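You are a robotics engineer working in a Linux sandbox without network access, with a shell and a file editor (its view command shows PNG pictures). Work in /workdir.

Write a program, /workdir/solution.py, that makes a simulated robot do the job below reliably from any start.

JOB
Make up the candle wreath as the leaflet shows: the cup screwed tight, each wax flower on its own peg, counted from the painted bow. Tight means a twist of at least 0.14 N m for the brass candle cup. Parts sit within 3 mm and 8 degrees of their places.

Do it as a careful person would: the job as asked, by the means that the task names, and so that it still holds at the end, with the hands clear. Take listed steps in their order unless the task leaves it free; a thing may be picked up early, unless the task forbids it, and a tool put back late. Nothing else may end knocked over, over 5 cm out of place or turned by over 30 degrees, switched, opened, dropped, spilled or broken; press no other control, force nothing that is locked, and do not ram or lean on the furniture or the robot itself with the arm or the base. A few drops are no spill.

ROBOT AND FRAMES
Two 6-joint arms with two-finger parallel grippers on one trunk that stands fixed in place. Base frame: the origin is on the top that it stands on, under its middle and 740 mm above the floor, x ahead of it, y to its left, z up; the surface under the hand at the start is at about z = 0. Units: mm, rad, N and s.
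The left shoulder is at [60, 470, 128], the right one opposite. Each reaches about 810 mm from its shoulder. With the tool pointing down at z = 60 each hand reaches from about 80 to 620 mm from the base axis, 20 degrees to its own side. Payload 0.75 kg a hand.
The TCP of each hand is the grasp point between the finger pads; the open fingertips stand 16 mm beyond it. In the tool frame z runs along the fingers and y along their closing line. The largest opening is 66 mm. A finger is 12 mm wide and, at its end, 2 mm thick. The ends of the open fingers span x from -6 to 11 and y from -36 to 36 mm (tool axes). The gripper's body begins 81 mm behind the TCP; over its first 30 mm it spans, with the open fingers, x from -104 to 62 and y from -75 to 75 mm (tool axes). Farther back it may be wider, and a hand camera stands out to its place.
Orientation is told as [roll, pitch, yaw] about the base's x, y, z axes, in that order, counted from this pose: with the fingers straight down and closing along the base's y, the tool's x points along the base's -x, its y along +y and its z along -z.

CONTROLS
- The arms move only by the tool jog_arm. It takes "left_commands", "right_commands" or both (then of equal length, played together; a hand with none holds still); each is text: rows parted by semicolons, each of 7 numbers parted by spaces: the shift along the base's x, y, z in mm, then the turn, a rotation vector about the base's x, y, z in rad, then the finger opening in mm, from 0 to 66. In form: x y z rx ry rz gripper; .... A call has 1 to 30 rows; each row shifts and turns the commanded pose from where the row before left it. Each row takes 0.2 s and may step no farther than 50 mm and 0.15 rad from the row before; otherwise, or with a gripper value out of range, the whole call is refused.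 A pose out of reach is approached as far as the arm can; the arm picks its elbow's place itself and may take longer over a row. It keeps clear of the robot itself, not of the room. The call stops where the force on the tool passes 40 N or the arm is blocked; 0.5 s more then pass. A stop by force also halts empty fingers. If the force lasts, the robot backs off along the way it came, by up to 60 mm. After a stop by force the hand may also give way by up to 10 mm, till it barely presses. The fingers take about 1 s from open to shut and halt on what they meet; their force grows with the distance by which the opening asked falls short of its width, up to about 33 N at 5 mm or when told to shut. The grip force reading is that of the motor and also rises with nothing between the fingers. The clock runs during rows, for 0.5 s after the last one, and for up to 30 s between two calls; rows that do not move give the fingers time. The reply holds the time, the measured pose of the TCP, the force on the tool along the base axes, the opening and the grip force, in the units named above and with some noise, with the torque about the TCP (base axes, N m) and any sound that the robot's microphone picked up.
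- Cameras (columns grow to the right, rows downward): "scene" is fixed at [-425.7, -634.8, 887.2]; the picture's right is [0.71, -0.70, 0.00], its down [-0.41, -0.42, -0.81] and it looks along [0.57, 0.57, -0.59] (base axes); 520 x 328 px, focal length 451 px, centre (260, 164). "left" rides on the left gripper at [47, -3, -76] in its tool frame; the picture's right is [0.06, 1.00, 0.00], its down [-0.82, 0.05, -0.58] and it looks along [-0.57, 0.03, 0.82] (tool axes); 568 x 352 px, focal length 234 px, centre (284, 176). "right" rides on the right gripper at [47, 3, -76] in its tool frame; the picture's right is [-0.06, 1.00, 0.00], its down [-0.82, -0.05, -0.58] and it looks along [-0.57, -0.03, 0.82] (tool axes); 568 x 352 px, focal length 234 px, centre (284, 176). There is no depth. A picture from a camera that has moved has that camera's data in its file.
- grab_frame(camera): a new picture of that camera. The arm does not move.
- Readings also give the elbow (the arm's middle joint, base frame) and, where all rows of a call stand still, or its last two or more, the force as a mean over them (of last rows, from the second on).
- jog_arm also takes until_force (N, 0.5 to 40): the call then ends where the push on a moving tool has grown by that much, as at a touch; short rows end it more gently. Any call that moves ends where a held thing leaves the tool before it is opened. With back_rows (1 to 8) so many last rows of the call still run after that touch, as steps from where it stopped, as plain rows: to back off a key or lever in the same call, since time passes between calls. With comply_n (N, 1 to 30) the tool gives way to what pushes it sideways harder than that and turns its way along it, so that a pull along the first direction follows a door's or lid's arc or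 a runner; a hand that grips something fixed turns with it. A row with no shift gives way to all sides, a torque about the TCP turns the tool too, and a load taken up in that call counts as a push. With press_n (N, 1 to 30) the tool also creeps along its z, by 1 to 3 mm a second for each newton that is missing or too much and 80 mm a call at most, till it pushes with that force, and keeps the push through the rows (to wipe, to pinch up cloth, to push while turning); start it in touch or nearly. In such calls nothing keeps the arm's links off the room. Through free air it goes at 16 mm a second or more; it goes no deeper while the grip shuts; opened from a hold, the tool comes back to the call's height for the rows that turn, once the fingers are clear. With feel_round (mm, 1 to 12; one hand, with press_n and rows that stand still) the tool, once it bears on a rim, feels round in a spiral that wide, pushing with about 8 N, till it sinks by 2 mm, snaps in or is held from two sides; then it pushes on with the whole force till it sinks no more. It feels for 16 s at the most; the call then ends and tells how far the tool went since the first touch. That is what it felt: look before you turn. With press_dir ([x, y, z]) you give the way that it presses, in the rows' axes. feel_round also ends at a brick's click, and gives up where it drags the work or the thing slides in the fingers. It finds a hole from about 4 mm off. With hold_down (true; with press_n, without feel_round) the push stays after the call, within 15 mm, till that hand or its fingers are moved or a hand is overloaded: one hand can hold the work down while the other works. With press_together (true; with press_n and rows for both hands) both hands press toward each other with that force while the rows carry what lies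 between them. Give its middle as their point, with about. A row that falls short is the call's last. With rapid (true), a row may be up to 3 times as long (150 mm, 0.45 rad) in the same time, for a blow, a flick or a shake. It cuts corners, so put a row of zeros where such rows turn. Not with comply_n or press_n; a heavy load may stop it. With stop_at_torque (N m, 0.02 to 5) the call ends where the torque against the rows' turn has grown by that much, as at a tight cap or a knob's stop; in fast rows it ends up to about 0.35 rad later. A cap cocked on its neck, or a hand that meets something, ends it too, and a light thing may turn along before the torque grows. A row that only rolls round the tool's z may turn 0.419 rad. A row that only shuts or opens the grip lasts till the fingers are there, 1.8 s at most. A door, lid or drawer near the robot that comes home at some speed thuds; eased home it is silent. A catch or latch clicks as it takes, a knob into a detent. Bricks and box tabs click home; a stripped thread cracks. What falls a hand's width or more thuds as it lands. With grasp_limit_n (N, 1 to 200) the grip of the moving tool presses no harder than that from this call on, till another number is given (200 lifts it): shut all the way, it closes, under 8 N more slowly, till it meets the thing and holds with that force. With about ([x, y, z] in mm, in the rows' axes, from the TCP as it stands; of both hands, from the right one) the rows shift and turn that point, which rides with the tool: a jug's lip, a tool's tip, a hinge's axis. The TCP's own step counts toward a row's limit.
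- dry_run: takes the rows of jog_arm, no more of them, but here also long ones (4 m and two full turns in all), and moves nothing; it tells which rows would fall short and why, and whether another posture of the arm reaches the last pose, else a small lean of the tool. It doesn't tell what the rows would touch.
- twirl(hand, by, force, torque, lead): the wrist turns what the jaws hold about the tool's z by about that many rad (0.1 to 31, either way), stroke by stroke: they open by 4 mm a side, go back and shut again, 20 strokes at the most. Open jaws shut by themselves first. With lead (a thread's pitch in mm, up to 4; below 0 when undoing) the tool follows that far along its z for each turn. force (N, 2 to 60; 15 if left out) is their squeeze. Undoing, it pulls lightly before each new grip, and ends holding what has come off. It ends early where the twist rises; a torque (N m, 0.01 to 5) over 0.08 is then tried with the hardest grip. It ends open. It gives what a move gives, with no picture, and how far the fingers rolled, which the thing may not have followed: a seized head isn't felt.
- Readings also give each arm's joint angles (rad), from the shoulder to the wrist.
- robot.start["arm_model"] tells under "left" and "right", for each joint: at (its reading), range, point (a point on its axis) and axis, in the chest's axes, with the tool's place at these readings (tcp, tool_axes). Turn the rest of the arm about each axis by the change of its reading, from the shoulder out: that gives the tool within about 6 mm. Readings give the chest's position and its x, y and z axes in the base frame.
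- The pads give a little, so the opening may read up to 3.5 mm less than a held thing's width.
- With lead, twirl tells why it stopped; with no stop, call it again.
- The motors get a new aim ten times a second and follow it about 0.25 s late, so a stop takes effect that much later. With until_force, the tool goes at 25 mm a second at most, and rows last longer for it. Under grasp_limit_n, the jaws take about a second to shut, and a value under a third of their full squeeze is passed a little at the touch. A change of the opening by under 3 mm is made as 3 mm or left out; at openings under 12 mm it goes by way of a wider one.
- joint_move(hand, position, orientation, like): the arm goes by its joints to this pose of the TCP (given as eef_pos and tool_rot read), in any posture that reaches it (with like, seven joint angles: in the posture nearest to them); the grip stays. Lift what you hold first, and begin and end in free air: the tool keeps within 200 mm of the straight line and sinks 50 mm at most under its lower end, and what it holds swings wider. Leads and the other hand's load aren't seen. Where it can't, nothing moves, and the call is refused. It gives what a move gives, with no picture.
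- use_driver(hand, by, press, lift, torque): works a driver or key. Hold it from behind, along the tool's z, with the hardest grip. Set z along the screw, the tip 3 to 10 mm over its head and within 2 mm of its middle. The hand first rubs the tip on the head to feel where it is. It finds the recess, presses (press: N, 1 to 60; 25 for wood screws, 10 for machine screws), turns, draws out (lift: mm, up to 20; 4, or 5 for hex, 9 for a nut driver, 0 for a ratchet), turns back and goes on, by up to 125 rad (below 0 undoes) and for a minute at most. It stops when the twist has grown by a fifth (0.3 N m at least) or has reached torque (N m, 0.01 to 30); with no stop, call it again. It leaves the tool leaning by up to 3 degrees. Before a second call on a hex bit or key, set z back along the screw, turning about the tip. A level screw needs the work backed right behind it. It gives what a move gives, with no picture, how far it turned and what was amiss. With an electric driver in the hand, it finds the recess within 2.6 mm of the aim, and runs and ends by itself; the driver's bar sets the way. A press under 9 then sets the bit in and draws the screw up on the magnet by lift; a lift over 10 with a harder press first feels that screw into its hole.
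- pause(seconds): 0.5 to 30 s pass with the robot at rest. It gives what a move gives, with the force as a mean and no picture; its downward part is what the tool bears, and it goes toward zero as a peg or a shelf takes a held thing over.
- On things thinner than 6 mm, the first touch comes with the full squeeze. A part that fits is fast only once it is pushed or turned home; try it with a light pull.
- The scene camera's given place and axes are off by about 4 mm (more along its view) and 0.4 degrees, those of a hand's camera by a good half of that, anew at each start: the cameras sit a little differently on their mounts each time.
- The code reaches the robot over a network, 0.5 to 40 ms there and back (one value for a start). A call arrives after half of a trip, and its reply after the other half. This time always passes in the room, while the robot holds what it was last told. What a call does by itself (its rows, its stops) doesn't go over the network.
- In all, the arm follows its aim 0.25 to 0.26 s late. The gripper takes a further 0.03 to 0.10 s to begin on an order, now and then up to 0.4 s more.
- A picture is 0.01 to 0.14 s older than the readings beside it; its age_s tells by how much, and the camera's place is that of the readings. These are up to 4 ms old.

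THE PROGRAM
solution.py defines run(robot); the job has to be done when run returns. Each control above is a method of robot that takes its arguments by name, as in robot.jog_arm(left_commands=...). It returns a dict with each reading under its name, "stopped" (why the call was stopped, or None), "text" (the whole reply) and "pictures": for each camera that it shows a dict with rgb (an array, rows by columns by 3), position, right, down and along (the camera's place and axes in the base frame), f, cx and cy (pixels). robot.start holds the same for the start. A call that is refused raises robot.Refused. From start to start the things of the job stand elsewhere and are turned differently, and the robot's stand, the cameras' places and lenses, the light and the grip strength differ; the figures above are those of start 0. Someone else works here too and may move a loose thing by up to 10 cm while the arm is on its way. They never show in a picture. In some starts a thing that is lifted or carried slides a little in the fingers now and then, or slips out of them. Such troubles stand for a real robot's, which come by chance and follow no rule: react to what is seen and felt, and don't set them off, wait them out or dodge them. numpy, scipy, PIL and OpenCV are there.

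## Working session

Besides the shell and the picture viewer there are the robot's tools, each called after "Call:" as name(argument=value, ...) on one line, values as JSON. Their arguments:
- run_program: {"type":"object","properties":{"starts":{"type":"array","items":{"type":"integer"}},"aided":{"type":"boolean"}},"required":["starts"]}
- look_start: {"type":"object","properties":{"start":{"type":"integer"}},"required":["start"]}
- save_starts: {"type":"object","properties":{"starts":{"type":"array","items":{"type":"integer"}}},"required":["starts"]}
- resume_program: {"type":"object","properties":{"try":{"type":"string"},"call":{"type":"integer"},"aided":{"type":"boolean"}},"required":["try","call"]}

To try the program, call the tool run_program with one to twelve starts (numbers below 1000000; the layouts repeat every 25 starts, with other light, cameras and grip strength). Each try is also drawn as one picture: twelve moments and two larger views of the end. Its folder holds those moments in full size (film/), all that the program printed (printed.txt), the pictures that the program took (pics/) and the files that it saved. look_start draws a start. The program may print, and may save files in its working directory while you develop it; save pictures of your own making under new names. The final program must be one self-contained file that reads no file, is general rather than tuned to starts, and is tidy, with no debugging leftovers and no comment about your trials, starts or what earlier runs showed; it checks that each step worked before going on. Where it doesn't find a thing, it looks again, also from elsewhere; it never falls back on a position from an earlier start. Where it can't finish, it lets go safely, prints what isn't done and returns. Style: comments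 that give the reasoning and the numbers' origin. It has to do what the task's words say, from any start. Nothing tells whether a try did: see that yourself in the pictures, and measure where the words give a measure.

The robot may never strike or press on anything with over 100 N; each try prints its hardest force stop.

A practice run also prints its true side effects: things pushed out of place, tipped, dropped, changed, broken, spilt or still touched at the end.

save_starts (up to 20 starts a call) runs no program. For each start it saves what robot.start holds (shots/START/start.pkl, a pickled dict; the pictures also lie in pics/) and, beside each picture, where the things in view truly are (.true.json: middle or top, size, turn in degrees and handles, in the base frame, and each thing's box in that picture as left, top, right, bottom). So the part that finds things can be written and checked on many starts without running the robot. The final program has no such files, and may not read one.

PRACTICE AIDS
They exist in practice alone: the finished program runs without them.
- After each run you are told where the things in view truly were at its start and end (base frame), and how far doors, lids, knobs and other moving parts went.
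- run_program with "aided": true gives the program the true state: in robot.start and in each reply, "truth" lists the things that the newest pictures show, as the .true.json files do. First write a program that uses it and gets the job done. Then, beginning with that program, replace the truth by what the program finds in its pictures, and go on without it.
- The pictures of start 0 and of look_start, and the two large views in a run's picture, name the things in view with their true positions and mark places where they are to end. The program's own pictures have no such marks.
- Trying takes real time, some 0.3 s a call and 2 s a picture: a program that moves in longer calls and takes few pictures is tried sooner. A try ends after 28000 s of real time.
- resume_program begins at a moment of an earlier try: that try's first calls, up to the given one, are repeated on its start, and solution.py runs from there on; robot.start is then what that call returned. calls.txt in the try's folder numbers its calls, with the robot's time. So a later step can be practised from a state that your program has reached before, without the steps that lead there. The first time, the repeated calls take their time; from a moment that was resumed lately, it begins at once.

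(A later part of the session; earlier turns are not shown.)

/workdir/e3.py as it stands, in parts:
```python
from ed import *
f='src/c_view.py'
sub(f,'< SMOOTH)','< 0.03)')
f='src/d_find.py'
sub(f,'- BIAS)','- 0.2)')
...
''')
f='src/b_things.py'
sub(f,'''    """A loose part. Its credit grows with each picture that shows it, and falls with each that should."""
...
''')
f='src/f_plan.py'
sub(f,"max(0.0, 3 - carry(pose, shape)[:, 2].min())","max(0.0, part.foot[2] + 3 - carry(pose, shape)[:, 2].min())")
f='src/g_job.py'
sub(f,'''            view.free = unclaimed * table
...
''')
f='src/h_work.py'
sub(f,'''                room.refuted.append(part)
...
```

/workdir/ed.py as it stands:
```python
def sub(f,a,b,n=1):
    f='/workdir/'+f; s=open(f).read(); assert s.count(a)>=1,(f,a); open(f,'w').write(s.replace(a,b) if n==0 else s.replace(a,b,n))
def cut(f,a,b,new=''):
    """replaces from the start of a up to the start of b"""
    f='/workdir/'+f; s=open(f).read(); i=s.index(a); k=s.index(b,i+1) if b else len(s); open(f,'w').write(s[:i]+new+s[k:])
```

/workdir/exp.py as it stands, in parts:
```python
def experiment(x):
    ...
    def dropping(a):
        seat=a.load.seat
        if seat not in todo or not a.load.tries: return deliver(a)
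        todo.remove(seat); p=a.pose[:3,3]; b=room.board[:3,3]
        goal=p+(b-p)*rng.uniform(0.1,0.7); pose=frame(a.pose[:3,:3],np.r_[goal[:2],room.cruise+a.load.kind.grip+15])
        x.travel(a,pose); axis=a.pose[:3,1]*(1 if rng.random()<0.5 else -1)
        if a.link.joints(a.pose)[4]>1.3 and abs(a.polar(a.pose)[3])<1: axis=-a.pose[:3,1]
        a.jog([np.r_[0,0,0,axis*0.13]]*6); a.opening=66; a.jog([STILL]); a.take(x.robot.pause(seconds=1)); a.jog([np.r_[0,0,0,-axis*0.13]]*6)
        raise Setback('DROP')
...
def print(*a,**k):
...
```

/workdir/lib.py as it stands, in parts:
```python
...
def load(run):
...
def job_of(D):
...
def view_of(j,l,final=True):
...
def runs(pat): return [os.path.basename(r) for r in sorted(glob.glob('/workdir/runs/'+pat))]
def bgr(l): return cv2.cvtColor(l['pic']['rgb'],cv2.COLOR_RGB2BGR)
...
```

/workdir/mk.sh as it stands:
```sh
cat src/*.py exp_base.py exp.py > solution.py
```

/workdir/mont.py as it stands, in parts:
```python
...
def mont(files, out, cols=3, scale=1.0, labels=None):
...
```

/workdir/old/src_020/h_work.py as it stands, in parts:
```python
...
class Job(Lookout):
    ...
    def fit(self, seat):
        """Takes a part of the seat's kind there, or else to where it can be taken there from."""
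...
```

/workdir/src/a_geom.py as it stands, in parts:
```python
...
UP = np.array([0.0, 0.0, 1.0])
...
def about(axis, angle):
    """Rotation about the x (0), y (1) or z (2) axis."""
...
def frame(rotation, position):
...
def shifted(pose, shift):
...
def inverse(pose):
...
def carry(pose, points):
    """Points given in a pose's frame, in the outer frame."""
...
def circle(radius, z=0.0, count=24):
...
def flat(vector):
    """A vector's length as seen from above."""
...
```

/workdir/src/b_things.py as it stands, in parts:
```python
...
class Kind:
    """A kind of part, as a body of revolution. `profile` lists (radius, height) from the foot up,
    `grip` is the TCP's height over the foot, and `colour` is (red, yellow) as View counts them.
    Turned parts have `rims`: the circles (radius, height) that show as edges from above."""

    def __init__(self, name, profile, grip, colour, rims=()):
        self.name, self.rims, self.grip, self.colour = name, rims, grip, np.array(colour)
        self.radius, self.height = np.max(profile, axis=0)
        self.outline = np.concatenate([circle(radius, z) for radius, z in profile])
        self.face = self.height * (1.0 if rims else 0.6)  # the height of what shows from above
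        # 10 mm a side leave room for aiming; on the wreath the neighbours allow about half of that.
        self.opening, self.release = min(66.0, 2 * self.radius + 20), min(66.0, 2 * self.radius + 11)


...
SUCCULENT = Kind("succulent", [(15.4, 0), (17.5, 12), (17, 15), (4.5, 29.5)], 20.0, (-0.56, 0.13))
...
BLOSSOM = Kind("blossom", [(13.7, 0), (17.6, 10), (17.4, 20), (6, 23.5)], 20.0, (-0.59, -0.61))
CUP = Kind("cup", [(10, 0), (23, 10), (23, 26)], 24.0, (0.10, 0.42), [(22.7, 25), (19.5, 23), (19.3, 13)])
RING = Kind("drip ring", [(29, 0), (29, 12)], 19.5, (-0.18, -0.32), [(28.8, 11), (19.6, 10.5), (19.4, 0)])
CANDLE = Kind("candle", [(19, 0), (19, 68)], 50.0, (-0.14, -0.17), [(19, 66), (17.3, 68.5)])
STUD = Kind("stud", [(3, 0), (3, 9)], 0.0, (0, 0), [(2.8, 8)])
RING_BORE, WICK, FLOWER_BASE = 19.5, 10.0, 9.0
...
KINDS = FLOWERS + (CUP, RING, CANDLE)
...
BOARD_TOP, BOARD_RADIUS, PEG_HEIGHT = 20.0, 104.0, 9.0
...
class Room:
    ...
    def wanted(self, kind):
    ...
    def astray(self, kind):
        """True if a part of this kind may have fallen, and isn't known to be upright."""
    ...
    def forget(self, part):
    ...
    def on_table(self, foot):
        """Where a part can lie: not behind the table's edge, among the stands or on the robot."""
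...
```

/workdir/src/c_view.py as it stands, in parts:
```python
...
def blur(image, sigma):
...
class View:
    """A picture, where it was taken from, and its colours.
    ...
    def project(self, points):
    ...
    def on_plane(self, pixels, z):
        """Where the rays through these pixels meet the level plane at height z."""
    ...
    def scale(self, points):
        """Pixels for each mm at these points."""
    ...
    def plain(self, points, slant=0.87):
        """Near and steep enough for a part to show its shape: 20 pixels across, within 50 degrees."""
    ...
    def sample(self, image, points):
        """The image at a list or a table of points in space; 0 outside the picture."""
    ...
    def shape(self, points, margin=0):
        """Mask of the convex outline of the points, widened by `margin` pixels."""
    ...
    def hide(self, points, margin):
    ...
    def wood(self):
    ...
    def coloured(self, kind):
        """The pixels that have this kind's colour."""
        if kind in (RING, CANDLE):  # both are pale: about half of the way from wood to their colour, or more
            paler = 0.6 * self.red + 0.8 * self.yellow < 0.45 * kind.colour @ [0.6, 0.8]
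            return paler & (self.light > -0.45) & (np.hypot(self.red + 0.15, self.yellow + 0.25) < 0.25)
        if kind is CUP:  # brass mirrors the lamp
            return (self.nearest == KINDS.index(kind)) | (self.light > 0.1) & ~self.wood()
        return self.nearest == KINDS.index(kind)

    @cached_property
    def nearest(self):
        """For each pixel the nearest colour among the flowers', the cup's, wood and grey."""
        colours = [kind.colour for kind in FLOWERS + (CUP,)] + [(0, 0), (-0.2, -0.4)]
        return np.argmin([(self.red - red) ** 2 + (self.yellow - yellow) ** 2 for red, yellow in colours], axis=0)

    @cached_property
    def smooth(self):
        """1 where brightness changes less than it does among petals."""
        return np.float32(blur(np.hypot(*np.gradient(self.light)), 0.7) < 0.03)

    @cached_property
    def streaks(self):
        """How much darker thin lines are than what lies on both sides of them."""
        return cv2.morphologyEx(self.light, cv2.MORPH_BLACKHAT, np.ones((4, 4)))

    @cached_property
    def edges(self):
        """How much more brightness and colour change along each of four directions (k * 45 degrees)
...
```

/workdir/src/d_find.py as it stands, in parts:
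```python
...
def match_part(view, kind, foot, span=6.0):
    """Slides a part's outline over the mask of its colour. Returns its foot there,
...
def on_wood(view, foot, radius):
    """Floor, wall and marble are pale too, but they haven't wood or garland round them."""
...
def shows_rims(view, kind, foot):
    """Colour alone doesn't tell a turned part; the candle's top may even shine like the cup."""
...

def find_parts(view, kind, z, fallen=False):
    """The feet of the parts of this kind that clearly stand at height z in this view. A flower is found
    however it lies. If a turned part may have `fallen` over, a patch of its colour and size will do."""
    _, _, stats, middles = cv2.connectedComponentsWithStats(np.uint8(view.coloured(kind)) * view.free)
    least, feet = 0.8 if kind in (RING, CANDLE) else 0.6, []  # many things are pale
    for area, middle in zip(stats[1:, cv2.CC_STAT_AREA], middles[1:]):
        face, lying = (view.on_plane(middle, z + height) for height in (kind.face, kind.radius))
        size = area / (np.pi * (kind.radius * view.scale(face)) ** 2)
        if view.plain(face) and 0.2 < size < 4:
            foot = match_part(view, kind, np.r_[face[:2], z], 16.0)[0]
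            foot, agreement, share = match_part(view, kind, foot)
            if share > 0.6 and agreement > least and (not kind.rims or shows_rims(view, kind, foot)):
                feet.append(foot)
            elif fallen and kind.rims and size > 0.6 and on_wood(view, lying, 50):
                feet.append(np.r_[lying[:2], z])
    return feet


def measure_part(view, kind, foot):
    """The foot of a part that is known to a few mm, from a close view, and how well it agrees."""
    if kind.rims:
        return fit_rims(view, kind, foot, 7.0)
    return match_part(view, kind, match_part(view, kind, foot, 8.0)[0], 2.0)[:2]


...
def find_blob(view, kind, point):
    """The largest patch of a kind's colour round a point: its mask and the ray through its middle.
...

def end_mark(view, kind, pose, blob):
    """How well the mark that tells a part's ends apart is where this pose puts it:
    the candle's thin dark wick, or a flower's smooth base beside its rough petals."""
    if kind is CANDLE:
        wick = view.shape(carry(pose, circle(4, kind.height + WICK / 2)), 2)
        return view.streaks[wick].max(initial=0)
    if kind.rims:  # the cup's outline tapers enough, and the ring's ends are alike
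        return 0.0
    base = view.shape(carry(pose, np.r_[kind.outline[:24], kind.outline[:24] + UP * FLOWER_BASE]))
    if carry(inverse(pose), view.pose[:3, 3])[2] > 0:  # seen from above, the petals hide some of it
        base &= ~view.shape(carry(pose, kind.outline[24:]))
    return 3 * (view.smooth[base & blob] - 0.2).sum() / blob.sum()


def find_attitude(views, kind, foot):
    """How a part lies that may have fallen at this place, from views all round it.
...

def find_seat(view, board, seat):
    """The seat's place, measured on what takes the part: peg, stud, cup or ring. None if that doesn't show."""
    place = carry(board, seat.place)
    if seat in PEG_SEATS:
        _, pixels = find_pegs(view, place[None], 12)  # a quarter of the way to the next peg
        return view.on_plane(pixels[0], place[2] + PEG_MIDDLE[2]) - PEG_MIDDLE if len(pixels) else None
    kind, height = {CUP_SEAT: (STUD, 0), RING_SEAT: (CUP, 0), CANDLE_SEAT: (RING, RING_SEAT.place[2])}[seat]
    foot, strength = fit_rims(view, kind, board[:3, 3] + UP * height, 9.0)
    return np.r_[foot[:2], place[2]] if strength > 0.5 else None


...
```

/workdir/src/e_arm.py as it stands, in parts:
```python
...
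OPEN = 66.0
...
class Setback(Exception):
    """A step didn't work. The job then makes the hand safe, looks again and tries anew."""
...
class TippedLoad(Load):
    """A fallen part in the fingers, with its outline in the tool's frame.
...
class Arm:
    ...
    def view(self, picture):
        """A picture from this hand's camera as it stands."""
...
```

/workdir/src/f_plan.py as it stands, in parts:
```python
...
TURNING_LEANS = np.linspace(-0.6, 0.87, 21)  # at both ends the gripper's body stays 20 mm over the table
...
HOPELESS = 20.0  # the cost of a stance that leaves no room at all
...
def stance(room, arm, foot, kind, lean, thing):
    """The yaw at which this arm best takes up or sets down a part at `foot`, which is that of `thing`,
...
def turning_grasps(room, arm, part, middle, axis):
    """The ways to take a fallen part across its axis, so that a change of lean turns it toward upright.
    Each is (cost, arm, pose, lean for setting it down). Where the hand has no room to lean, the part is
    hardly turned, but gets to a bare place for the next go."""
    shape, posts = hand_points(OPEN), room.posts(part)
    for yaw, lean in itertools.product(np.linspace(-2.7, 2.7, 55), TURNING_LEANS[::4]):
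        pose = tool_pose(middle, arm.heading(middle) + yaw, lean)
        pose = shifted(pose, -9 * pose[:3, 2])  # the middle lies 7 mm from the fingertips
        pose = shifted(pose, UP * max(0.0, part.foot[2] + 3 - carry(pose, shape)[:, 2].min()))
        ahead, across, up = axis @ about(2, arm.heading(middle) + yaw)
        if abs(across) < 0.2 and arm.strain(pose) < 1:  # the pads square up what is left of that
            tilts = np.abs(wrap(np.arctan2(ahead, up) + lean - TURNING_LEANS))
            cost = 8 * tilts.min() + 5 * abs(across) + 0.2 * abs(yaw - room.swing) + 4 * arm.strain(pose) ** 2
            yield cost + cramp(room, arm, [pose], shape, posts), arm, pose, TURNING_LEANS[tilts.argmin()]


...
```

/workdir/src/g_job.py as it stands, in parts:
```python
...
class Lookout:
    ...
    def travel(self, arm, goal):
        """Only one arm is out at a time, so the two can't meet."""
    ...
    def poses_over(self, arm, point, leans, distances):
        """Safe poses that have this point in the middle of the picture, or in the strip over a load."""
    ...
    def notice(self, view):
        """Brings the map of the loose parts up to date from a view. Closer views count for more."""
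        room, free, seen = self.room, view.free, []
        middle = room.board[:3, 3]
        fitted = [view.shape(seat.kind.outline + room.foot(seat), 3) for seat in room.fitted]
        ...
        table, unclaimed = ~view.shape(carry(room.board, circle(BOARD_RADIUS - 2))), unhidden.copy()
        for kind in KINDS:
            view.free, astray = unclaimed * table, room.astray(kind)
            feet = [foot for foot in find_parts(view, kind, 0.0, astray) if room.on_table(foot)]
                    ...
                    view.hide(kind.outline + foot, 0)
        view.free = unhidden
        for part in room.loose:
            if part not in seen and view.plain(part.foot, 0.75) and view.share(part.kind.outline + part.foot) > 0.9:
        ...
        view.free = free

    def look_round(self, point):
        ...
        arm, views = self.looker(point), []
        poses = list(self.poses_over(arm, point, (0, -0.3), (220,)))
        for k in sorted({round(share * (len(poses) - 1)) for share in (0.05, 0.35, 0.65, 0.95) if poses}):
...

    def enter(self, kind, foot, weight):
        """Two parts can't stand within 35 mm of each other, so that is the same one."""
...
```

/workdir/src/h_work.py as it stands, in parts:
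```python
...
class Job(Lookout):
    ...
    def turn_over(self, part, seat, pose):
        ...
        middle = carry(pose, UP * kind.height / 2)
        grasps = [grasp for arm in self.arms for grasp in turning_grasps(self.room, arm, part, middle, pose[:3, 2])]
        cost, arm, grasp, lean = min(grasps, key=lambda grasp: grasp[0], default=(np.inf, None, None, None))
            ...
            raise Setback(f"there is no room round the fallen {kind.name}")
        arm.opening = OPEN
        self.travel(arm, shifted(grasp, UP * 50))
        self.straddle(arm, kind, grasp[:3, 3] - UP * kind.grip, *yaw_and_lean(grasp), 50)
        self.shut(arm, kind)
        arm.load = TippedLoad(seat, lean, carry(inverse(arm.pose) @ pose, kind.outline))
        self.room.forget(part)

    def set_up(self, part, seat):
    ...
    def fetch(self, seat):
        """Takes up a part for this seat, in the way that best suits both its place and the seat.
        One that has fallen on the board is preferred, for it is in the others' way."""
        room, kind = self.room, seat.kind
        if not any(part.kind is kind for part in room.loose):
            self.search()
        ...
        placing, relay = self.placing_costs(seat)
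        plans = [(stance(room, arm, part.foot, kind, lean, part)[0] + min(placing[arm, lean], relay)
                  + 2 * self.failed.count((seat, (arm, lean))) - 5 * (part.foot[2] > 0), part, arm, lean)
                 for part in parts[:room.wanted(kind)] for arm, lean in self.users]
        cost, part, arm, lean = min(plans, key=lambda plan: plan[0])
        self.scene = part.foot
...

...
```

View /workdir/v/a.png

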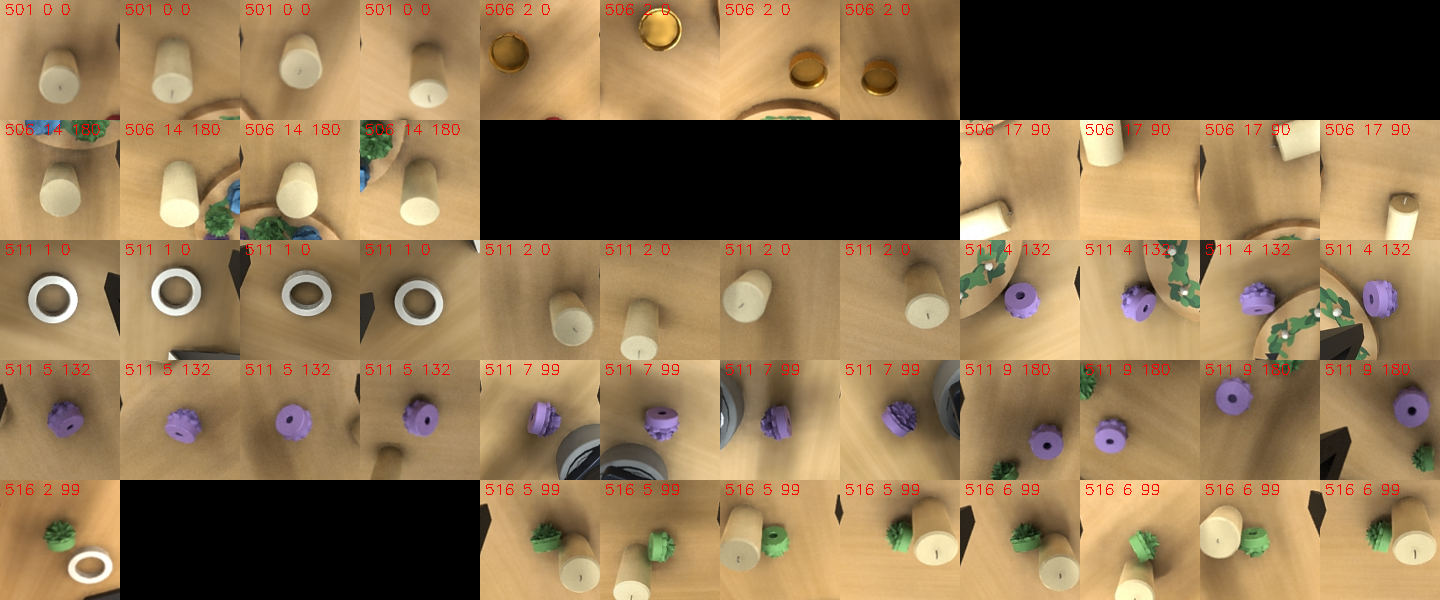

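```bash
cd /workdir; grep -B9 -A1 "# 1281" runs/043_start506/log.txt | cut -c1-130; cat > t_ex3.py <<'E'
from lib import *
I=[];L=[]
for r in runs(sys.argv[1]):
    D=load(r); j=job_of(D); out=[]
    for n,e in enumerate(D['extra']):
        t=e['truth']; k=[k for k in KINDS if k.name==e['kind']][0]
        if not t or flat(e['foot']-t['centre'])>35 or len(e['views'])<2 or (r[-3:]=='511' and n>18): continue
        V=[view_of(j,D['log'][i]) for i in e['views']]
        foot=np.r_[t['centre'][:2],e['foot'][2]]+[3,3,0]
        P,ov=find_attitude(V,k,foot)
        if P is None: out.append(f"{n}:{k.name[:3]}{t['tilt']}:none"); continue
        tilt=np.degrees(np.arccos(P[2,2]))
        out.append(f"{n}:{k.name[:3]}{t['tilt']}:{tilt:.0f}"+(f"(o{ov:.2f})" if ov<0.75 else ''))
        if 20<t['tilt']<170:
            for v,i in list(zip(V,e['views']))[:3:2]:
                im=bgr(D['log'][i]); a,b=v.project(carry(P,[[0,0,0],[0,0,k.height+10]])); cv2.arrowedLine(im,tuple(map(int,a)),tuple(map(int,b)),(0,255,255),1)
                cv2.polylines(im,[np.int32(v.project(carry(P,k.outline[:24])))],True,(255,255,255),1)
                c=np.array(t['centre']); w=int((100 if k is CANDLE else 70)*v.scale(c))
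                I.append(cv2.resize(cv2.getRectSubPix(im,(w,w),tuple(map(float,v.project(c)))),(100,100),interpolation=cv2.INTER_CUBIC)); L.append(f"{r[-2:]} {n} {t['tilt']}")
    print(r[-3:],' '.join(out))
mont(I,'v/a.png',14,1,labels=L)
E
python3 t_ex3.py '043*'
```

```text
      j 4 3 asked [-0.1 -0.7 -0. ] got [-0.5 -0.7 -5.3] z 72.7 dq [  0  10   7   0 -10   0] F [1 1 3] w 57.8
      j 4 3 asked [ 0.4 -0.1 -0. ] got [ 0.  -0.1 -5.2] z 67.5 dq [  0   8   8   0 -17  -1] F [1 1 3] w 57.8
      j 4 3 asked [ 0.4 -0.1 -0. ] got [ 0.   0.  -4.7] z 62.8 dq [  1   7   9  -2 -18  -7] F [0 1 4] w 57.8
      j 4 3 asked [ 0.3 -0.1 -0. ] got [-0.4  0.  -5.1] z 57.7 dq [  1   8   8   0 -17   0] F [0 1 3] w 57.8
      j 2 3 asked [ 0.6 -0.1  0. ] got [ 1.6 -0.8 -2.2] z 55.5 dq [-1  4  3 -8 -8  3] F [1 1 3] w 57.8
      j 1 3 asked [-0.6  0.6  0. ] got [ 0.1  0.2 -1.5] z 54.0 dq [ 0  3  1  0 -5  0] F [0 2 3] w 57.8
      j 1 3 asked [-0.7  0.4  0. ] got [-0.9  1.1 -1.2] z 52.8 dq [ 1  3  1  6 -6 -1] F [1 1 2] w 57.8
      j 1 3 asked [-0.  -0.5 -0. ] got [-0.6 -1.1 -1.6] z 51.2 dq [ 0 -1  7  0 -7  0] F [1 2 3] w 57.8
      j 1 3 asked [0.5 0.4 0. ] got [-0.1  0.3 -1.9] z 49.3 dq [ 0  5  0  1 -3 -3] F [0 0 3] w 57.8
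   # 1281 jog_arm 1954.7 stopped in row 1 (right hand): the force on the tool passed its limit at 40 N (the readings are from afte
      j 1 - asked [0. 0. 0.] got [ 0.8 -0.4 -0.8] z 48.6 dq [ 0  3 -2 -5  1  1] F [0 0 0] w 38.4
501 1:cup0:0 2:cup0:0 3:cup0:0
506 0:cup50:135 1:cup180:180 3:cup0:0 4:suc132:180 5:peo0:0 6:suc180:180 7:suc99:120 9:suc0:0 10:blo104:105 11:blo0:0 12:suc0:0 13:dri0:0 14:can180:0 16:can132:90(o0.73) 18:can90:90 19:can0:0
511 0:cup60:75 3:cup0:0 4:peo132:180 5:peo132:180 6:dai180:180 7:peo99:105 8:suc180:180 9:peo180:180 10:dai180:180 11:peo180:180 12:suc99:105 13:peo99:105 14:dai76:75 15:peo99:105 16:suc0:0 17:dai0:0 18:peo99:105
516 0:cup0:0 1:cup0:0 3:ros96:105 4:ros0:0 5:suc99:120 6:suc99:105 7:suc0:0
```

View /workdir/v/a.png

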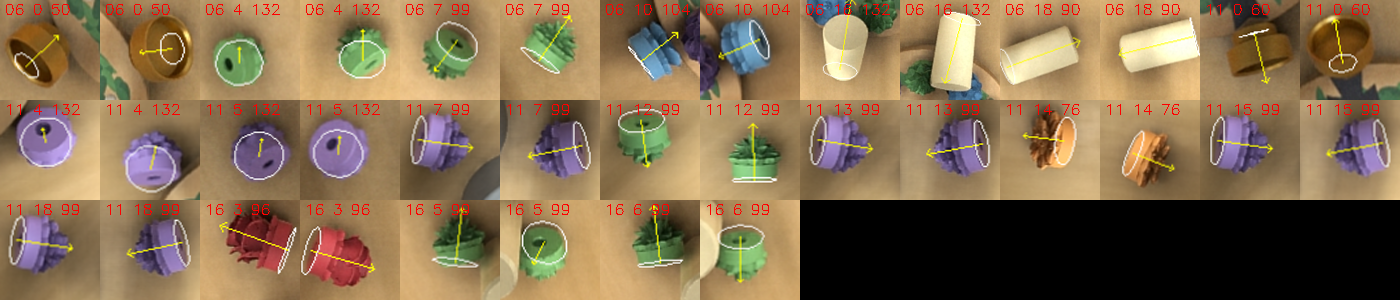

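```bash
cd /workdir; cat > e4.py <<'E'
from ed import *
f='src/b_things.py'
sub(f,'''    Turned parts have `rims`: the circles (radius, height) that show as edges from above."""

    def __init__(self, name, profile, grip, colour, rims=()):
        self.name, self.rims, self.grip, self.colour = name, rims, grip, np.array(colour)
''','''    Turned parts have `rims`: the circles (radius, height) that show as edges from above.
    `rests` are the tilts in degrees at which it can come to lie; from less, a flower falls upright."""

    def __init__(self, name, profile, grip, colour, rims=(), rests=(0, 75, 90, 105, 120, 135, 180)):
        self.name, self.rims, self.grip, self.colour = name, rims, grip, np.array(colour)
        self.rests = np.radians(rests)
''')
sub(f,"[(22.7, 25), (19.5, 23), (19.3, 13)])","[(22.7, 25), (19.5, 23), (19.3, 13)], (55, 180))")
sub(f,"(19.6, 10.5), (19.4, 0)])","(19.6, 10.5), (19.4, 0)], (0,))")
sub(f,"[(19, 66), (17.3, 68.5)])","[(19, 66), (17.3, 68.5)], (90,))")
f='src/c_view.py'
cut(f,'''    @cached_property
    def streaks''','''    @cached_property
    def edges''','''    @cached_property
    def streaks(self):
        """How much darker thin lines are than what lies on both sides of them."""
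        return cv2.morphologyEx(self.light, cv2.MORPH_BLACKHAT, np.ones((4, 4)))

    @cached_property
    def spots(self):
        """The same for spots of up to 13 pixels, blurred so that a near miss counts too."""
        return blur(cv2.morphologyEx(self.light, cv2.MORPH_BLACKHAT, np.ones((13, 13))), 2.5)

''')
f='src/d_find.py'
cut(f,'def find_parts(','def measure_part(','''def find_patches(view, kind, height):
    """The plainly seen patches of a kind's colour, as points at this height, and their sizes in parts."""
    _, _, stats, middles = cv2.connectedComponentsWithStats(np.uint8(view.coloured(kind)) * view.free)
    for area, middle in zip(stats[1:, cv2.CC_STAT_AREA], view.on_plane(middles[1:], height)):
        if view.plain(middle):
            yield middle, area / (np.pi * (kind.radius * view.scale(middle)) ** 2)


def find_parts(view, kind, z):
    """The feet of the parts of this kind that clearly stand at height z. A flower is found however it lies."""
    least, feet = 0.8 if kind in (RING, CANDLE) else 0.6, []  # many things are pale
    for middle, size in find_patches(view, kind, z + kind.face):
        if 0.2 < size < 4:
            foot = match_part(view, kind, np.r_[middle[:2], z], 16.0)[0]
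            foot, agreement, share = match_part(view, kind, foot)
            if share > 0.6 and agreement > least and (not kind.rims or shows_rims(view, kind, foot)):
                feet.append(foot)
    return feet


def find_fallen(view, kind, z):
    """Where a part may lie that doesn't show its upright shape: any patch of its colour and size on wood."""
    return [np.r_[middle[:2], z] for middle, size in find_patches(view, kind, z + kind.radius)
            if 0.6 < size < 3.2 and on_wood(view, middle, 50)]  # a lying candle is the largest, at 2.3


''')
cut(f,'def end_mark(','def find_seat(','''def wick_mark(view, pose):
    """How clearly the candle's thin dark wick shows where this pose puts it."""
    return view.streaks[view.shape(carry(pose, circle(4, CANDLE.height + WICK / 2)), 2)].max(initial=0)


def end_mark(view, kind, pose, blob):
    """How well what tells a part's ends apart is where this pose puts it. A flower has a smooth base
    with a dark bore; of its petals, a fifth at most look as smooth."""
    if kind.rims:
        return wick_mark(view, pose) if kind is CANDLE else 0.0
    base = view.shape(carry(pose, np.r_[kind.outline[:24], kind.outline[:24] + UP * FLOWER_BASE]))
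    below = carry(inverse(pose), view.pose[:3, 3])[2] < 0
    if not below:  # from above, the petals hide some of it
        base &= ~view.shape(carry(pose, kind.outline[24:]))
    bore = below * (view.sample(view.spots, pose[None, :3, 3])[0] - 0.15)  # gaps between petals give about 0.15
    return 3 * (view.smooth[base & blob] - 0.2).sum() / blob.sum() + BORE * bore


def find_attitude(views, kind, foot):
    """How a part lies that may have fallen at this place, from views all round it.
    Returns its pose (z along its axis, from its foot) and the overlap of outline and patch."""
    standing = [(view, found) for view in views for found in find_parts(view, kind, foot[2]) if flat(found - foot) < 25]
    if kind.rims and len(standing) > len(views) / 3:
        wick = np.mean([wick_mark(view, frame(np.eye(3), found)) for view, found in standing])
        if kind is CANDLE and wick < 0.15:
            return frame(about(0, np.pi), foot + UP * kind.height), 1.0
        return frame(np.eye(3), foot), 1.0
    sights = [(view, *found) for view in views if (found := find_blob(view, kind, foot + UP * 15))]
    if len(sights) < 2:
        return None, 0.0
    across = [np.eye(3) - np.outer(ray, ray) for _, _, ray in sights]  # its middle is where the rays cross
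    middle = np.linalg.solve(sum(across), sum(each @ view.pose[:3, 3] for each, (view, _, _) in zip(across, sights)))
    fits = []
    for tilt in kind.rests:
        for toward in np.linspace(0, 2 * np.pi, round(36 * np.sin(tilt)) + 1):
            axes = about(2, toward) @ about(1, tilt)
            pose = frame(axes, middle - axes[:, 2] * kind.height / 2)
            shapes = [(view.shape(carry(pose, kind.outline)), blob) for view, blob, _ in sights]
            overlap = np.mean([(shape & blob).sum() / (shape | blob).sum() for shape, blob in shapes])
            mark = np.mean([end_mark(view, kind, pose, blob) for view, blob, _ in sights])
            fits.append((overlap + mark, pose, overlap))
    _, pose, overlap = max(fits, key=lambda fit: fit[0])
    return shifted(pose, UP * (foot[2] - carry(pose, kind.outline)[:, 2].min())), overlap


''')
f='src/g_job.py'
cut(f,'''        for kind in KINDS:
            view.free, astray''','''        view.free = unhidden
''','''        # What no upright shape explains may be a fallen part, unless another one is known to stand there.
        for find, kind in [(find_parts, kind) for kind in KINDS] + [(find_fallen, k) for k in KINDS if room.astray(k)]:
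            view.free = unclaimed * table
            feet = [foot for foot in find(view, kind, 0.0) if room.on_table(foot)]
            view.free = unclaimed
            if room.astray(kind) or any(part.kind is kind and part.foot[2] > 0 for part in room.loose):
                feet += [foot for foot in find(view, kind, BOARD_TOP) if flat(foot - middle) < BOARD_RADIUS - 5]
            if find is find_fallen:
                others = [part for part in room.loose if part.upright or part in seen]
                feet = [foot for foot in feet if all(flat(foot - part.foot) > part.kind.radius + 15 for part in others)]
            for foot in feet:
                refuted = any(part.kind is kind and flat(part.foot - foot) < 25 for part in room.refuted)
                if view.scale(foot) > 0.9 or not refuted:  # only a close look overrules a close look
                    seen.append(self.enter(kind, foot, view.scale(foot)))
                    view.hide(kind.outline + foot, 0)
''')
sub(f,"self.poses_over(arm, point, (0, -0.3), (220,))","self.poses_over(arm, point, (0.2, -0.3, 0), (220, 260))")
f='src/f_plan.py'
sub(f,"Each is (cost, arm, pose, lean for setting it down).","Each is (cost, lean, pose, lean for setting it down).")
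sub(f,"shape, posts), arm, pose, TURNING_LEANS","shape, posts), lean, pose, TURNING_LEANS")
f='src/h_work.py'
cut(f,'''        grasps = [grasp for arm in self.arms''','''        arm.opening = OPEN
        self.travel(arm, shifted(grasp, UP * 50))''','''        plans = [(cost + 8 * self.failed.count((seat, (arm, lean))), arm, lean, grasp, after) for arm in self.arms
                 for cost, lean, grasp, after in turning_grasps(self.room, arm, part, middle, pose[:3, 2])]
        cost, arm, lean, grasp, after = min(plans, key=lambda plan: plan[0], default=[np.inf] * 5)
        if cost > 2 * HOPELESS:  # the tilt that is left costs up to as much again
            raise Setback(f"there is no room round the fallen {kind.name}")
        self.failed.append((seat, (arm, lean)))
''')
sub(f,'''        arm.load = TippedLoad(seat, lean, carry(inverse(arm.pose) @ pose, kind.outline))
        self.room.forget(part)
''','''        arm.load = TippedLoad(seat, after, carry(inverse(arm.pose) @ pose, kind.outline))
        self.room.forget(part)
        self.failed.pop()
''')
cut(f,'''        """Takes up a part for this seat, in the way''','''        room, kind = self.room, seat.kind
''','''        """Takes up a part for this seat, in the way that best suits both its place and the seat.
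        One that has fallen on the board is taken first, and may itself be what blocks the seat."""
''')
cut(f,'''        plans = [(stance(room, arm, part.foot''','''        cost, part, arm, lean = min(plans''','''        plans = [(stance(room, arm, part.foot, kind, lean, part)[0] + 2 * self.failed.count((seat, (arm, lean)))
                  + (min(placing[arm, lean], 3) - 8 if part.foot[2] else min(placing[arm, lean], relay)),
                  part, arm, lean) for part in parts[:room.wanted(kind)] for arm, lean in self.users]
''')
E
python3 e4.py; sed -i 's/^from lib import \*/from lib import *\nimport lib; lib.BORE=float(sys.argv[2])/' t_ex3.py; python3 t_ex3.py '043*' 1; python3 t_ex3.py '042*' 1; python3 - <<'E'
from lib import *
for r in runs('04[23]*'):
    D=load(r); j=job_of(D)
    for e in D['extra']:
        t=e['truth']
        if e['kind']=='candle' and t and t['tilt'] in(0,180):
            V=[view_of(j,D['log'][i]) for i in e['views']]
            print(t['tilt'],t['centre'],[round(float(wick_mark(v,frame(np.eye(3),f))),2) for v in V for f in find_parts(v,CANDLE,0.)])
for r in runs('035*'):
    D=load(r); j=job_of(D); o=[]
    for l in D['log']:
        if l['hand']!='scene' and not l.get('load') and any(t['name'].endswith('pillar candle') and t['centre'][2]<45 for t in l['truth']):
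            c=np.array([t for t in l['truth'] if t['name'].endswith('pillar candle')][0]['centre']); v=View(l['pic'],l['pose'])
            if 0.9<v.scale(c+UP*30)<1.6:
                v=view_of(j,l); o+=[round(float(wick_mark(v,frame(np.eye(3),f))),2) for f in find_parts(v,CANDLE,0.) if flat(f-c)<15]
    print(r[-3:],o[:7],end=' ')
E
```

```text
501 1:cup0:0 2:cup0:0 3:cup0:0
506 0:cup50:55 1:cup180:180 3:cup0:0 4:suc132:135 5:peo0:0 6:suc180:180 7:suc99:120 9:suc0:105 10:blo104:105 11:blo0:0 12:suc0:0 13:dri0:0 14:can180:180 16:can132:90(o0.73) 18:can90:90 19:can0:0
511 0:cup60:55 3:cup0:0 4:peo132:135 5:peo132:135 6:dai180:180 7:peo99:105 8:suc180:180 9:peo180:180 10:dai180:180 11:peo180:180 12:suc99:105 13:peo99:105 14:dai76:75 15:peo99:105 16:suc0:0 17:dai0:0 18:peo99:105
516 0:cup0:0 1:cup0:0 3:ros96:105 4:ros0:180 5:suc99:105 6:suc99:105 7:suc0:0
203 0:can0:0 1:can90:90 3:cup0:0 6:dai0:0 7:dai84:90 8:dai180:180 9:ros0:180 10:ros96:105 11:ros180:180 12:suc0:0 13:suc81:90 14:suc180:180 15:peo0:0 16:peo76:75 17:peo180:180 18:blo0:0
210 0:can0:0 1:can90:90(o0.74) 3:cup0:0 6:dai0:0 7:dai76:75 8:dai180:180 9:ros0:180 10:ros96:105 11:ros180:180 12:suc0:0 13:suc77:90 14:suc180:180 15:peo0:0 16:peo76:75 17:peo180:180 18:blo0:75 19:blo83:75 20:blo180:180
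0 [243.0, -234.0, 39.0] [0.77, 0.5, 0.42, 0.69]
0 [459.0, -268.0, 39.0] [0.02, 0.42, 0.34, 0.49]
180 [252.0, -168.0, 31.0] [0.03, 0.02, 0.02, 0.02]
0 [307.0, -196.0, 39.0] [0.45, 0.32, 0.23, 0.46]
200 [0.09, 0.4] 204 [] 208 [] 209 [] 210 [0.3] 211 [] 212 [0.26, 0.28, 0.26] 213 [] 214 [] 216 [0.25] 217 [] 218 [0.22, 0.13, 0.19, 0.26, 0.24] 
```

```bash
cd /workdir; python3 - <<'E'
from ed import *
f='src/d_find.py'
cut(f,"    bore = below * (view.sample(view.spots","\n\ndef find_attitude",'''    bore = below * view.sample(view.spots, pose[None, :3, 3])[0]  # about 0.5; a rose's heart is as dark, but rough
    return (view.smooth[base & blob] * (3 + BORE * bore) - BIAS).sum() / blob.sum()
''')
sub(f,"wick < 0.15:","wick < 0.08:  # the wick gives 0.1 to 0.7, the candle's plain foot 0.02")
sub(f,"    _, pose, overlap = max(fits","    FITS[:]=fits\n    _, pose, overlap = max(fits")
E
cat > t_m.py <<'E'
import lib
from lib import *
lib.FITS=[]; C=[]
for r in runs(sys.argv[1]):
    D=load(r); j=job_of(D)
    for n,e in enumerate(D['extra']):
        t=e['truth']; k=[k for k in KINDS if k.name==e['kind']][0]
        if not t or k.rims or flat(e['foot']-t['centre'])>35 or len(e['views'])<2 or (r[-3:]=='511' and n>13): continue
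        C.append((r[-3:],n,k,t,e['foot'][2],[view_of(j,D['log'][i]) for i in e['views']]))
for s in sys.argv[2:]:
    lib.BORE,lib.BIAS=map(float,s.split(',')); up=[];tip=[];bad=[]
    for r,n,k,t,z,V in C:
        P,ov=find_attitude(V,k,np.r_[t['centre'][:2],z]+[3,3,0])
        if P is None: continue
        F=lib.FITS; u=max(f[0] for f in F if f[1][2,2]>.9); o=max(f[0] for f in F if f[1][2,2]<.9)
        (up if t['tilt']<20 else tip).append((round(float(o-u),2),k.name[:3]))
        tilt=np.degrees(np.arccos(P[2,2]))
        if abs(tilt-t['tilt'])>22: bad.append(f"{r}:{n}:{k.name[:3]}{t['tilt']}:{tilt:.0f}")
    print(s,len(up),len(tip),'upright',sorted(up)[-5:],'tipped',sorted(tip)[:5],bad)
E
python3 t_m.py '04[23]*' 4,0.6 4,0.9 8,0.9
```

```text
4,0.6 16 35 upright [(-0.18, 'suc'), (-0.14, 'suc'), (-0.09, 'blo'), (0.0, 'blo'), (-0.0, 'blo')] tipped [(0.22, 'peo'), (0.25, 'peo'), (0.27, 'suc'), (0.36, 'suc'), (0.37, 'suc')] ['210:18:blo0:135']
4,0.9 16 35 upright [(-0.22, 'ros'), (-0.19, 'suc'), (-0.14, 'blo'), (-0.14, 'blo'), (-0.14, 'blo')] tipped [(0.13, 'peo'), (0.15, 'peo'), (0.18, 'suc'), (0.25, 'suc'), (0.25, 'suc')] []
8,0.9 16 35 upright [(-0.22, 'ros'), (-0.19, 'suc'), (-0.14, 'blo'), (-0.13, 'blo'), (-0.1, 'blo')] tipped [(0.21, 'peo'), (0.23, 'suc'), (0.25, 'peo'), (0.33, 'suc'), (0.41, 'suc')] []
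```

```bash
cd /workdir; python3 - <<'E'
from ed import *
f='src/d_find.py'
sub(f,"    FITS[:]=fits\n","")
sub(f,"return (view.smooth[base & blob] * (3 + BORE * bore) - BIAS).sum() / blob.sum()","return (view.smooth[base & blob] * (3 + 8 * bore) - 1).sum() / blob.sum()")
sub(f,"with a dark bore; of its petals, a fifth at most look as smooth.","with a dark bore; of its petals, less than a third looks as smooth.")
sub(f,'''    return [np.r_[middle[:2], z] for middle, size in find_patches(view, kind, z + kind.radius)''','''    if kind is SUCCULENT and z > 0:  # the board's garland is as green
        return []
    return [np.r_[middle[:2], z] for middle, size in find_patches(view, kind, z + kind.radius)''')
E
sed -i "s/a.jog(\[np.r_\[0,0,0,-axis\*0.13\]\]\*6)$/a.jog([np.r_[0,0,0,-axis*0.13]]*6); a.anchor()/" exp.py; sed -i 's/ran to its end//' exp.py; sh mk.sh
```

```text
(no output)
```

Call:
run_program(starts=[501,508,513,522], aided=true)

```text
start 501: the program ran to its end; ended at 3525 s after 1888 calls; force stops 0; side effects: none; picture: runs/044_start501/film.png
truly, at the start (base frame, mm): wreath board middle [272.0, 52.0, 15.0], turned -98.0 degrees; wreath rose middle [320.0, 316.0, 20.0], turned 145.0 degrees; wreath succulent middle [34.0, -188.0, 15.0], turned -150.0 degrees; wreath peony middle [345.0, -358.0, 16.0], turned 94.0 degrees; wreath daisy middle [356.0, 226.0, 10.0], turned 39.0 degrees; wreath succulent middle [277.0, 414.0, 15.0], turned -156.0 degrees; wreath rose middle [260.0, -200.0, 20.0], turned 79.0 degrees; wreath succulent middle [114.0, 83.0, 15.0], turned 107.0 degrees; wreath peony middle [236.0, 253.0, 16.0], turned 69.0 degrees; pillar candle middle [167.0, -127.0, 39.0], turned -8.0 degrees; china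 drip ring middle [423.0, 435.0, 6.0], turned 177.0 degrees; brass candle cup middle [343.0, -131.0, 13.0], turned 13.0 degrees; candle wreath leaflet middle [529.0, 135.0, 133.0], turned -97.0 degrees; tall upright middle [365.0, -537.0, 107.0], turned -90.0 degrees; short upright middle [315.0, -537.0, 65.0], turned -90.0 degrees; tall upright middle [365.0, -593.0, 107.0], turned -90.0 degrees
truly, at the end (base frame, mm): wreath board middle [273.0, 57.0, 15.0], turned -98.0 degrees; wreath rose middle [207.0, 19.0, 40.0], turned 104.0 degrees; wreath succulent middle [241.0, -13.0, 35.0], turned -176.0 degrees; wreath peony middle [287.0, -18.0, 36.0], turned -172.0 degrees; wreath daisy middle [329.0, 4.0, 30.0], turned 79.0 degrees; wreath succulent middle [263.0, 133.0, 35.0], turned 100.0 degrees; wreath rose middle [342.0, 92.0, 40.0], turned 137.0 degrees; wreath blossom middle [309.0, 126.0, 32.0], turned -19.0 degrees; wreath succulent middle [350.0, 46.0, 35.0], turned 177.0 degrees; wreath peony middle [82.0, 324.0, 20.0], turned -102.0 degrees; pillar candle middle [167.0, -127.0, 39.0], turned -8.0 degrees; china drip ring middle [423.0, 435.0, 6.0], turned 177.0 degrees; brass candle cup middle [273.0, 57.0, 33.0], turned -69.0 degrees; tall upright middle [365.0, -537.0, 107.0], turned -90.0 degrees; short upright middle [315.0, -537.0, 65.0], turned -90.0 degrees; tall upright middle [365.0, -593.0, 107.0], turned -90.0 degrees
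cupd:DROP; [ 57 B turn 0.6>-0.4 ]; [ 0  ? ]; cupd:cup isn't where it was; [ 0  up ]; cupd:cup isn't where it was; [ 0  up ]; dai4:DROP; peo3:DROP; suc8:DROP; [ 132  turn -0.6>0.9 ]; [ 180  turn -0.3>0.9 ]; [ 0  up ]; [ 77  turn -0.0>0.9 ]; peo9:DROP; [ 180  turn 0.9>-0.6 ]; [ 0  up ]; [ 99  ? ]; peo9:peony isn't where it was; [ 77  turn 0.9>-0.5 ]; [ 99  ? ]; peo9:peony isn't where it was; [ 0  up ]; peo9:no peony is in sight; peo9:no peony is in sight; peo9:no peony is in sight; peo9:no peony is in sight; peo9:no peony is in sight; peo9:no peony is in sight; peo9:no peony is in sight; peo9:no peony is in sight; Not done: peony on peg 9; drip ring on the cup; candle in the cup; VERDICT off 406.7 z 46.0 tilt 0 ['peony on peg 9', 'drip ring on the cup', 'candle in the cup'];

start 508: the program ran to its end; ended at 2211 s after 1441 calls; force stops 1, the hardest at 45 N; side effects: none; picture: runs/044_start508/film.png
truly, at the start (base frame, mm): wreath board middle [310.0, 110.0, 15.0], turned -90.0 degrees; wreath rose middle [377.0, 488.0, 20.0], turned 87.0 degrees; wreath succulent middle [277.0, -57.0, 15.0], turned -109.0 degrees; wreath peony middle [456.0, -141.0, 16.0], turned 179.0 degrees; wreath daisy middle [215.0, 303.0, 10.0], turned 32.0 degrees; wreath succulent middle [68.0, 122.0, 15.0], turned 127.0 degrees; wreath rose middle [180.0, -256.0, 20.0], turned 87.0 degrees; wreath blossom middle [340.0, 283.0, 12.0], turned -129.0 degrees; wreath succulent middle [187.0, -195.0, 15.0], turned -106.0 degrees; wreath peony middle [165.0, -2.0, 16.0], turned 89.0 degrees; pillar candle middle [451.0, 67.0, 39.0], turned 83.0 degrees; china drip ring middle [461.0, 458.0, 6.0], turned 83.0 degrees; brass candle cup middle [365.0, -79.0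, 13.0], turned 99.0 degrees; candle wreath leaflet middle [593.0, 135.0, 133.0], turned -90.0 degrees; tall upright middle [415.0, -487.0, 107.0], turned -90.0 degrees; short upright middle [365.0, -487.0, 65.0], turned -90.0 degrees
truly, at the end (base frame, mm): wreath board middle [308.0, 108.0, 15.0], turned -90.0 degrees; wreath rose middle [248.0, 61.0, 40.0], turned 16.0 degrees; wreath succulent middle [286.0, 182.0, 35.0], turned -112.0 degrees; wreath peony middle [247.0, 155.0, 36.0], turned -173.0 degrees; wreath daisy middle [370.0, 63.0, 30.0], turned 26.0 degrees; wreath succulent middle [385.0, 109.0, 35.0], turned 73.0 degrees; wreath rose middle [371.0, 153.0, 40.0], turned 134.0 degrees; wreath blossom middle [333.0, 181.0, 32.0], turned -143.0 degrees; wreath succulent middle [286.0, 34.0, 35.0], turned -128.0 degrees; wreath peony middle [334.0, 35.0, 36.0], turned 51.0 degrees; pillar candle middle [308.0, 108.0, 73.0], turned -174.0 degrees; china drip ring middle [309.0, 107.0, 52.0], turned 158.0 degrees; tall upright middle [415.0, -487.0, 107.0], turned -90.0 degrees; short upright middle [365.0, -487.0, 65.0], turned -90.0 degrees; short upright middle [365.0, -543.0, 65.0], turned -90.0 degrees; header sign middle [240.0, -500.0, 31.0], turned -90.0 degrees
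cupd:DROP; [ 18 B up ]; peo3:peony isn't between fingers; suc2:DROP; [ 0  up ]; peo9:DROP; suc8:DROP; [ 89  ? ]; peo3:stopped in row 1 (right hand): arm; [ 132  turn 0.6>-0.6 ]; [ 99  turn 0.9>0.9 ]; peo9:stopped in row 6 (right hand): for; peo9:right hand didn't get where it was; [ 132  turn 0.3>0.9 ]; [ 99  turn 0.9>-0.6 ]; [ 0  up ]; [ 99  turn -0.6>0.9 ]; [ 0  up ]; peo3:DROP; [ 99  turn -0.6>0.9 ]; [ 0  up ]; drip:DROP; [ 0  up ]; canp:DROP; [ 52  turn 0.3>0.9 ]; [ 0 B ? ]; canp:candle isn't where it was; [ 0 B ? ]; canp:candle isn't where it was; [ 0  up ]; The wreath is made up.; VERDICT off 1.4 z 0.5 tilt 0 [];

start 513: the program ran to its end; ended at 1895 s after 1228 calls; force stops 0; side effects: none; picture: runs/044_start513/film.png
truly, at the start (base frame, mm): wreath board middle [357.0, 23.0, 15.0], turned -9.0 degrees; wreath rose middle [273.0, 348.0, 20.0], turned -110.0 degrees; wreath succulent middle [146.0, -12.0, 15.0], turned 40.0 degrees; wreath peony middle [472.0, -335.0, 16.0], turned -78.0 degrees; wreath daisy middle [186.0, 133.0, 10.0], turned 157.0 degrees; wreath succulent middle [305.0, 269.0, 15.0], turned -104.0 degrees; wreath rose middle [376.0, -264.0, 20.0], turned -94.0 degrees; wreath blossom middle [439.0, 258.0, 12.0], turned -150.0 degrees; wreath succulent middle [158.0, -185.0, 15.0], turned -2.0 degrees; wreath peony middle [373.0, 364.0, 16.0], turned 111.0 degrees; pillar candle middle [274.0, -310.0, 39.0], turned -25.0 degrees; china drip ring middle [136.0, 263.0, 6.0], turned -51.0 degrees; brass candle cup middle [217.0, -150.0, 13.0], turned 94.0 degrees; candle wreath leaflet middle [601.0, 2.0, 133.0], turned -89.0 degrees; tall upright middle [415.0, -587.0, 107.0], turned -90.0 degrees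; short upright middle [365.0, -587.0, 65.0], turned -90.0 degrees
truly, at the end (base frame, mm): wreath board middle [356.0, 25.0, 15.0], turned -25.0 degrees; wreath rose middle [342.0, 101.0, 40.0], turned -64.0 degrees; wreath succulent middle [280.0, 36.0, 35.0], turned 43.0 degrees; wreath peony middle [288.0, -10.0, 36.0], turned -33.0 degrees; wreath daisy middle [424.0, 62.0, 30.0], turned 179.0 degrees; wreath succulent middle [389.0, 94.0, 35.0], turned -91.0 degrees; wreath rose middle [374.0, -50.0, 40.0], turned 143.0 degrees; wreath blossom middle [301.0, 78.0, 32.0], turned -11.0 degrees; wreath succulent middle [414.0, -26.0, 35.0], turned -23.0 degrees; wreath peony middle [433.0, 16.0, 36.0], turned 119.0 degrees; pillar candle middle [83.0, 24.0, 19.0], turned -130.0 degrees; china drip ring middle [357.0, 25.0, 52.0], turned 57.0 degrees; brass candle cup middle [356.0, 25.0, 33.0], turned -110.0 degrees; tall upright middle [415.0, -587.0, 107.0], turned -90.0 degrees; short upright middle [365.0, -587.0, 65.0], turned -90.0 degrees; tall upright middle [415.0, -643.0, 107.0], turned -90.0 degrees
cupd:DROP; [ 26 B up ]; suc2:succulent isn't between fingers; ros1:DROP; suc5:DROP; [ 83  turn -0.3>0.9 ]; [ 121  turn -0.6>0.9 ]; blo7:DROP; [ 0  up ]; [ 0  up ]; ros6:stopped in row 6 (left hand): arm ; [ 0  up ]; drip:DROP; [ 0  up ]; canp:DROP; [ 90  turn -0.0>0.9 ]; [ 90  turn 0.3>0.9 ]; [ 90  turn -0.6>0.9 ]; canp:stopped in row 7 (left hand): held; [ 90  turn -0.3>0.9 ]; [ 90  ? ]; canp:fingers met something on their way; [ 90  ? ]; canp:candle isn't where it was; [ 90  ? ]; canp:candle isn't where it was; [ 90  ? ]; canp:candle isn't where it was; [ 90  ? ]; canp:candle isn't where it was; Not done: candle in the cup; VERDICT off 273.0 z 38.5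 tilt 90 ['candle in the cup'];

start 522: the program ran to its end; ended at 5084 s after 2536 calls; force stops 0; side effects: none; picture: runs/044_start522/film.png
truly, at the start (base frame, mm): wreath board middle [310.0, 60.0, 15.0], turned -90.0 degrees; wreath rose middle [303.0, 234.0, 20.0], turned -124.0 degrees; wreath succulent middle [302.0, -131.0, 15.0], turned 58.0 degrees; wreath peony middle [302.0, -237.0, 16.0], turned -62.0 degrees; wreath daisy middle [126.0, 232.0, 10.0], turned -76.0 degrees; wreath succulent middle [146.0, 300.0, 15.0], turned 116.0 degrees; wreath rose middle [235.0, -118.0, 20.0], turned 17.0 degrees; wreath blossom middle [325.0, 305.0, 12.0], turned 104.0 degrees; wreath succulent middle [463.0, -290.0, 15.0], turned 117.0 degrees; wreath peony middle [403.0, 339.0, 16.0], turned 25.0 degrees; pillar candle middle [453.0, 36.0, 39.0], turned -149.0 degrees; china drip ring middle [200.0, 225.0, 6.0], turned -9.0 degrees; brass candle cup middle [114.0, 70.0, 13.0], turned -147.0 degrees; candle wreath leaflet middle [595.0, 40.0, 133.0], turned -89.0 degrees
truly, at the end (base frame, mm): wreath board middle [310.0, 59.0, 15.0], turned -90.0 degrees; wreath rose middle [250.0, 12.0, 40.0], turned -146.0 degrees; wreath succulent middle [299.0, -131.0, 15.0], turned 59.0 degrees; wreath peony middle [335.0, -14.0, 36.0], turned -46.0 degrees; wreath daisy middle [373.0, 14.0, 30.0], turned -83.0 degrees; wreath succulent middle [387.0, 59.0, 35.0], turned 42.0 degrees; wreath rose middle [373.0, 104.0, 40.0], turned 41.0 degrees; wreath blossom middle [336.0, 132.0, 32.0], turned 84.0 degrees; wreath succulent middle [341.0, -135.0, 17.0], turned 5.0 degrees; wreath peony middle [250.0, 106.0, 36.0], turned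 -88.0 degrees; pillar candle middle [453.0, 36.0, 39.0], turned -149.0 degrees; china drip ring middle [200.0, 225.0, 6.0], turned -9.0 degrees; brass candle cup middle [310.0, 59.0, 33.0], turned -51.0 degrees; tall upright middle [415.0, -537.0, 107.0], turned -90.0 degrees; short upright middle [365.0, -537.0, 65.0], turned -90.0 degrees; header sign middle [240.0, -550.0, 31.0], turned -90.0 degrees
cupd:DROP; [ 0  up ]; dai4:DROP; [ 0 B up ]; suc2:DROP; peo9:DROP; [ 132  ? ]; suc8:succulent isn't where it was; suc2:no succulent is in sight; [ 99  turn -0.6>0.9 ]; [ 0  ? ]; suc8:succulent isn't where it was; suc2:no succulent is in sight; [ 0  up ]; suc8:no succulent is in sight; suc2:no succulent is in sight; suc8:no succulent is in sight; suc2:no succulent is in sight; suc8:no succulent is in sight; suc2:no succulent is in sight; suc8:no succulent is in sight; suc2:no succulent is in sight; suc8:no succulent is in sight; suc2:no succulent is in sight; suc8:no succulent is in sight; suc2:no succulent is in sight; suc8:no succulent is in sight; suc2:no succulent is in sight; suc8:no succulent is in sight; suc2:no succulent is in sight; suc8:no succulent is in sight; suc2:no succulent is in sight; suc8:no succulent is in sight; Not done: succulent on peg 2; succulent on peg 8; drip ring on the cup; candle in the cup; VERDICT off 199.1 z 46.0 tilt 0 ['succulent on peg 2', 'succulent on peg 8', 'drip ring on the cup'];
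```

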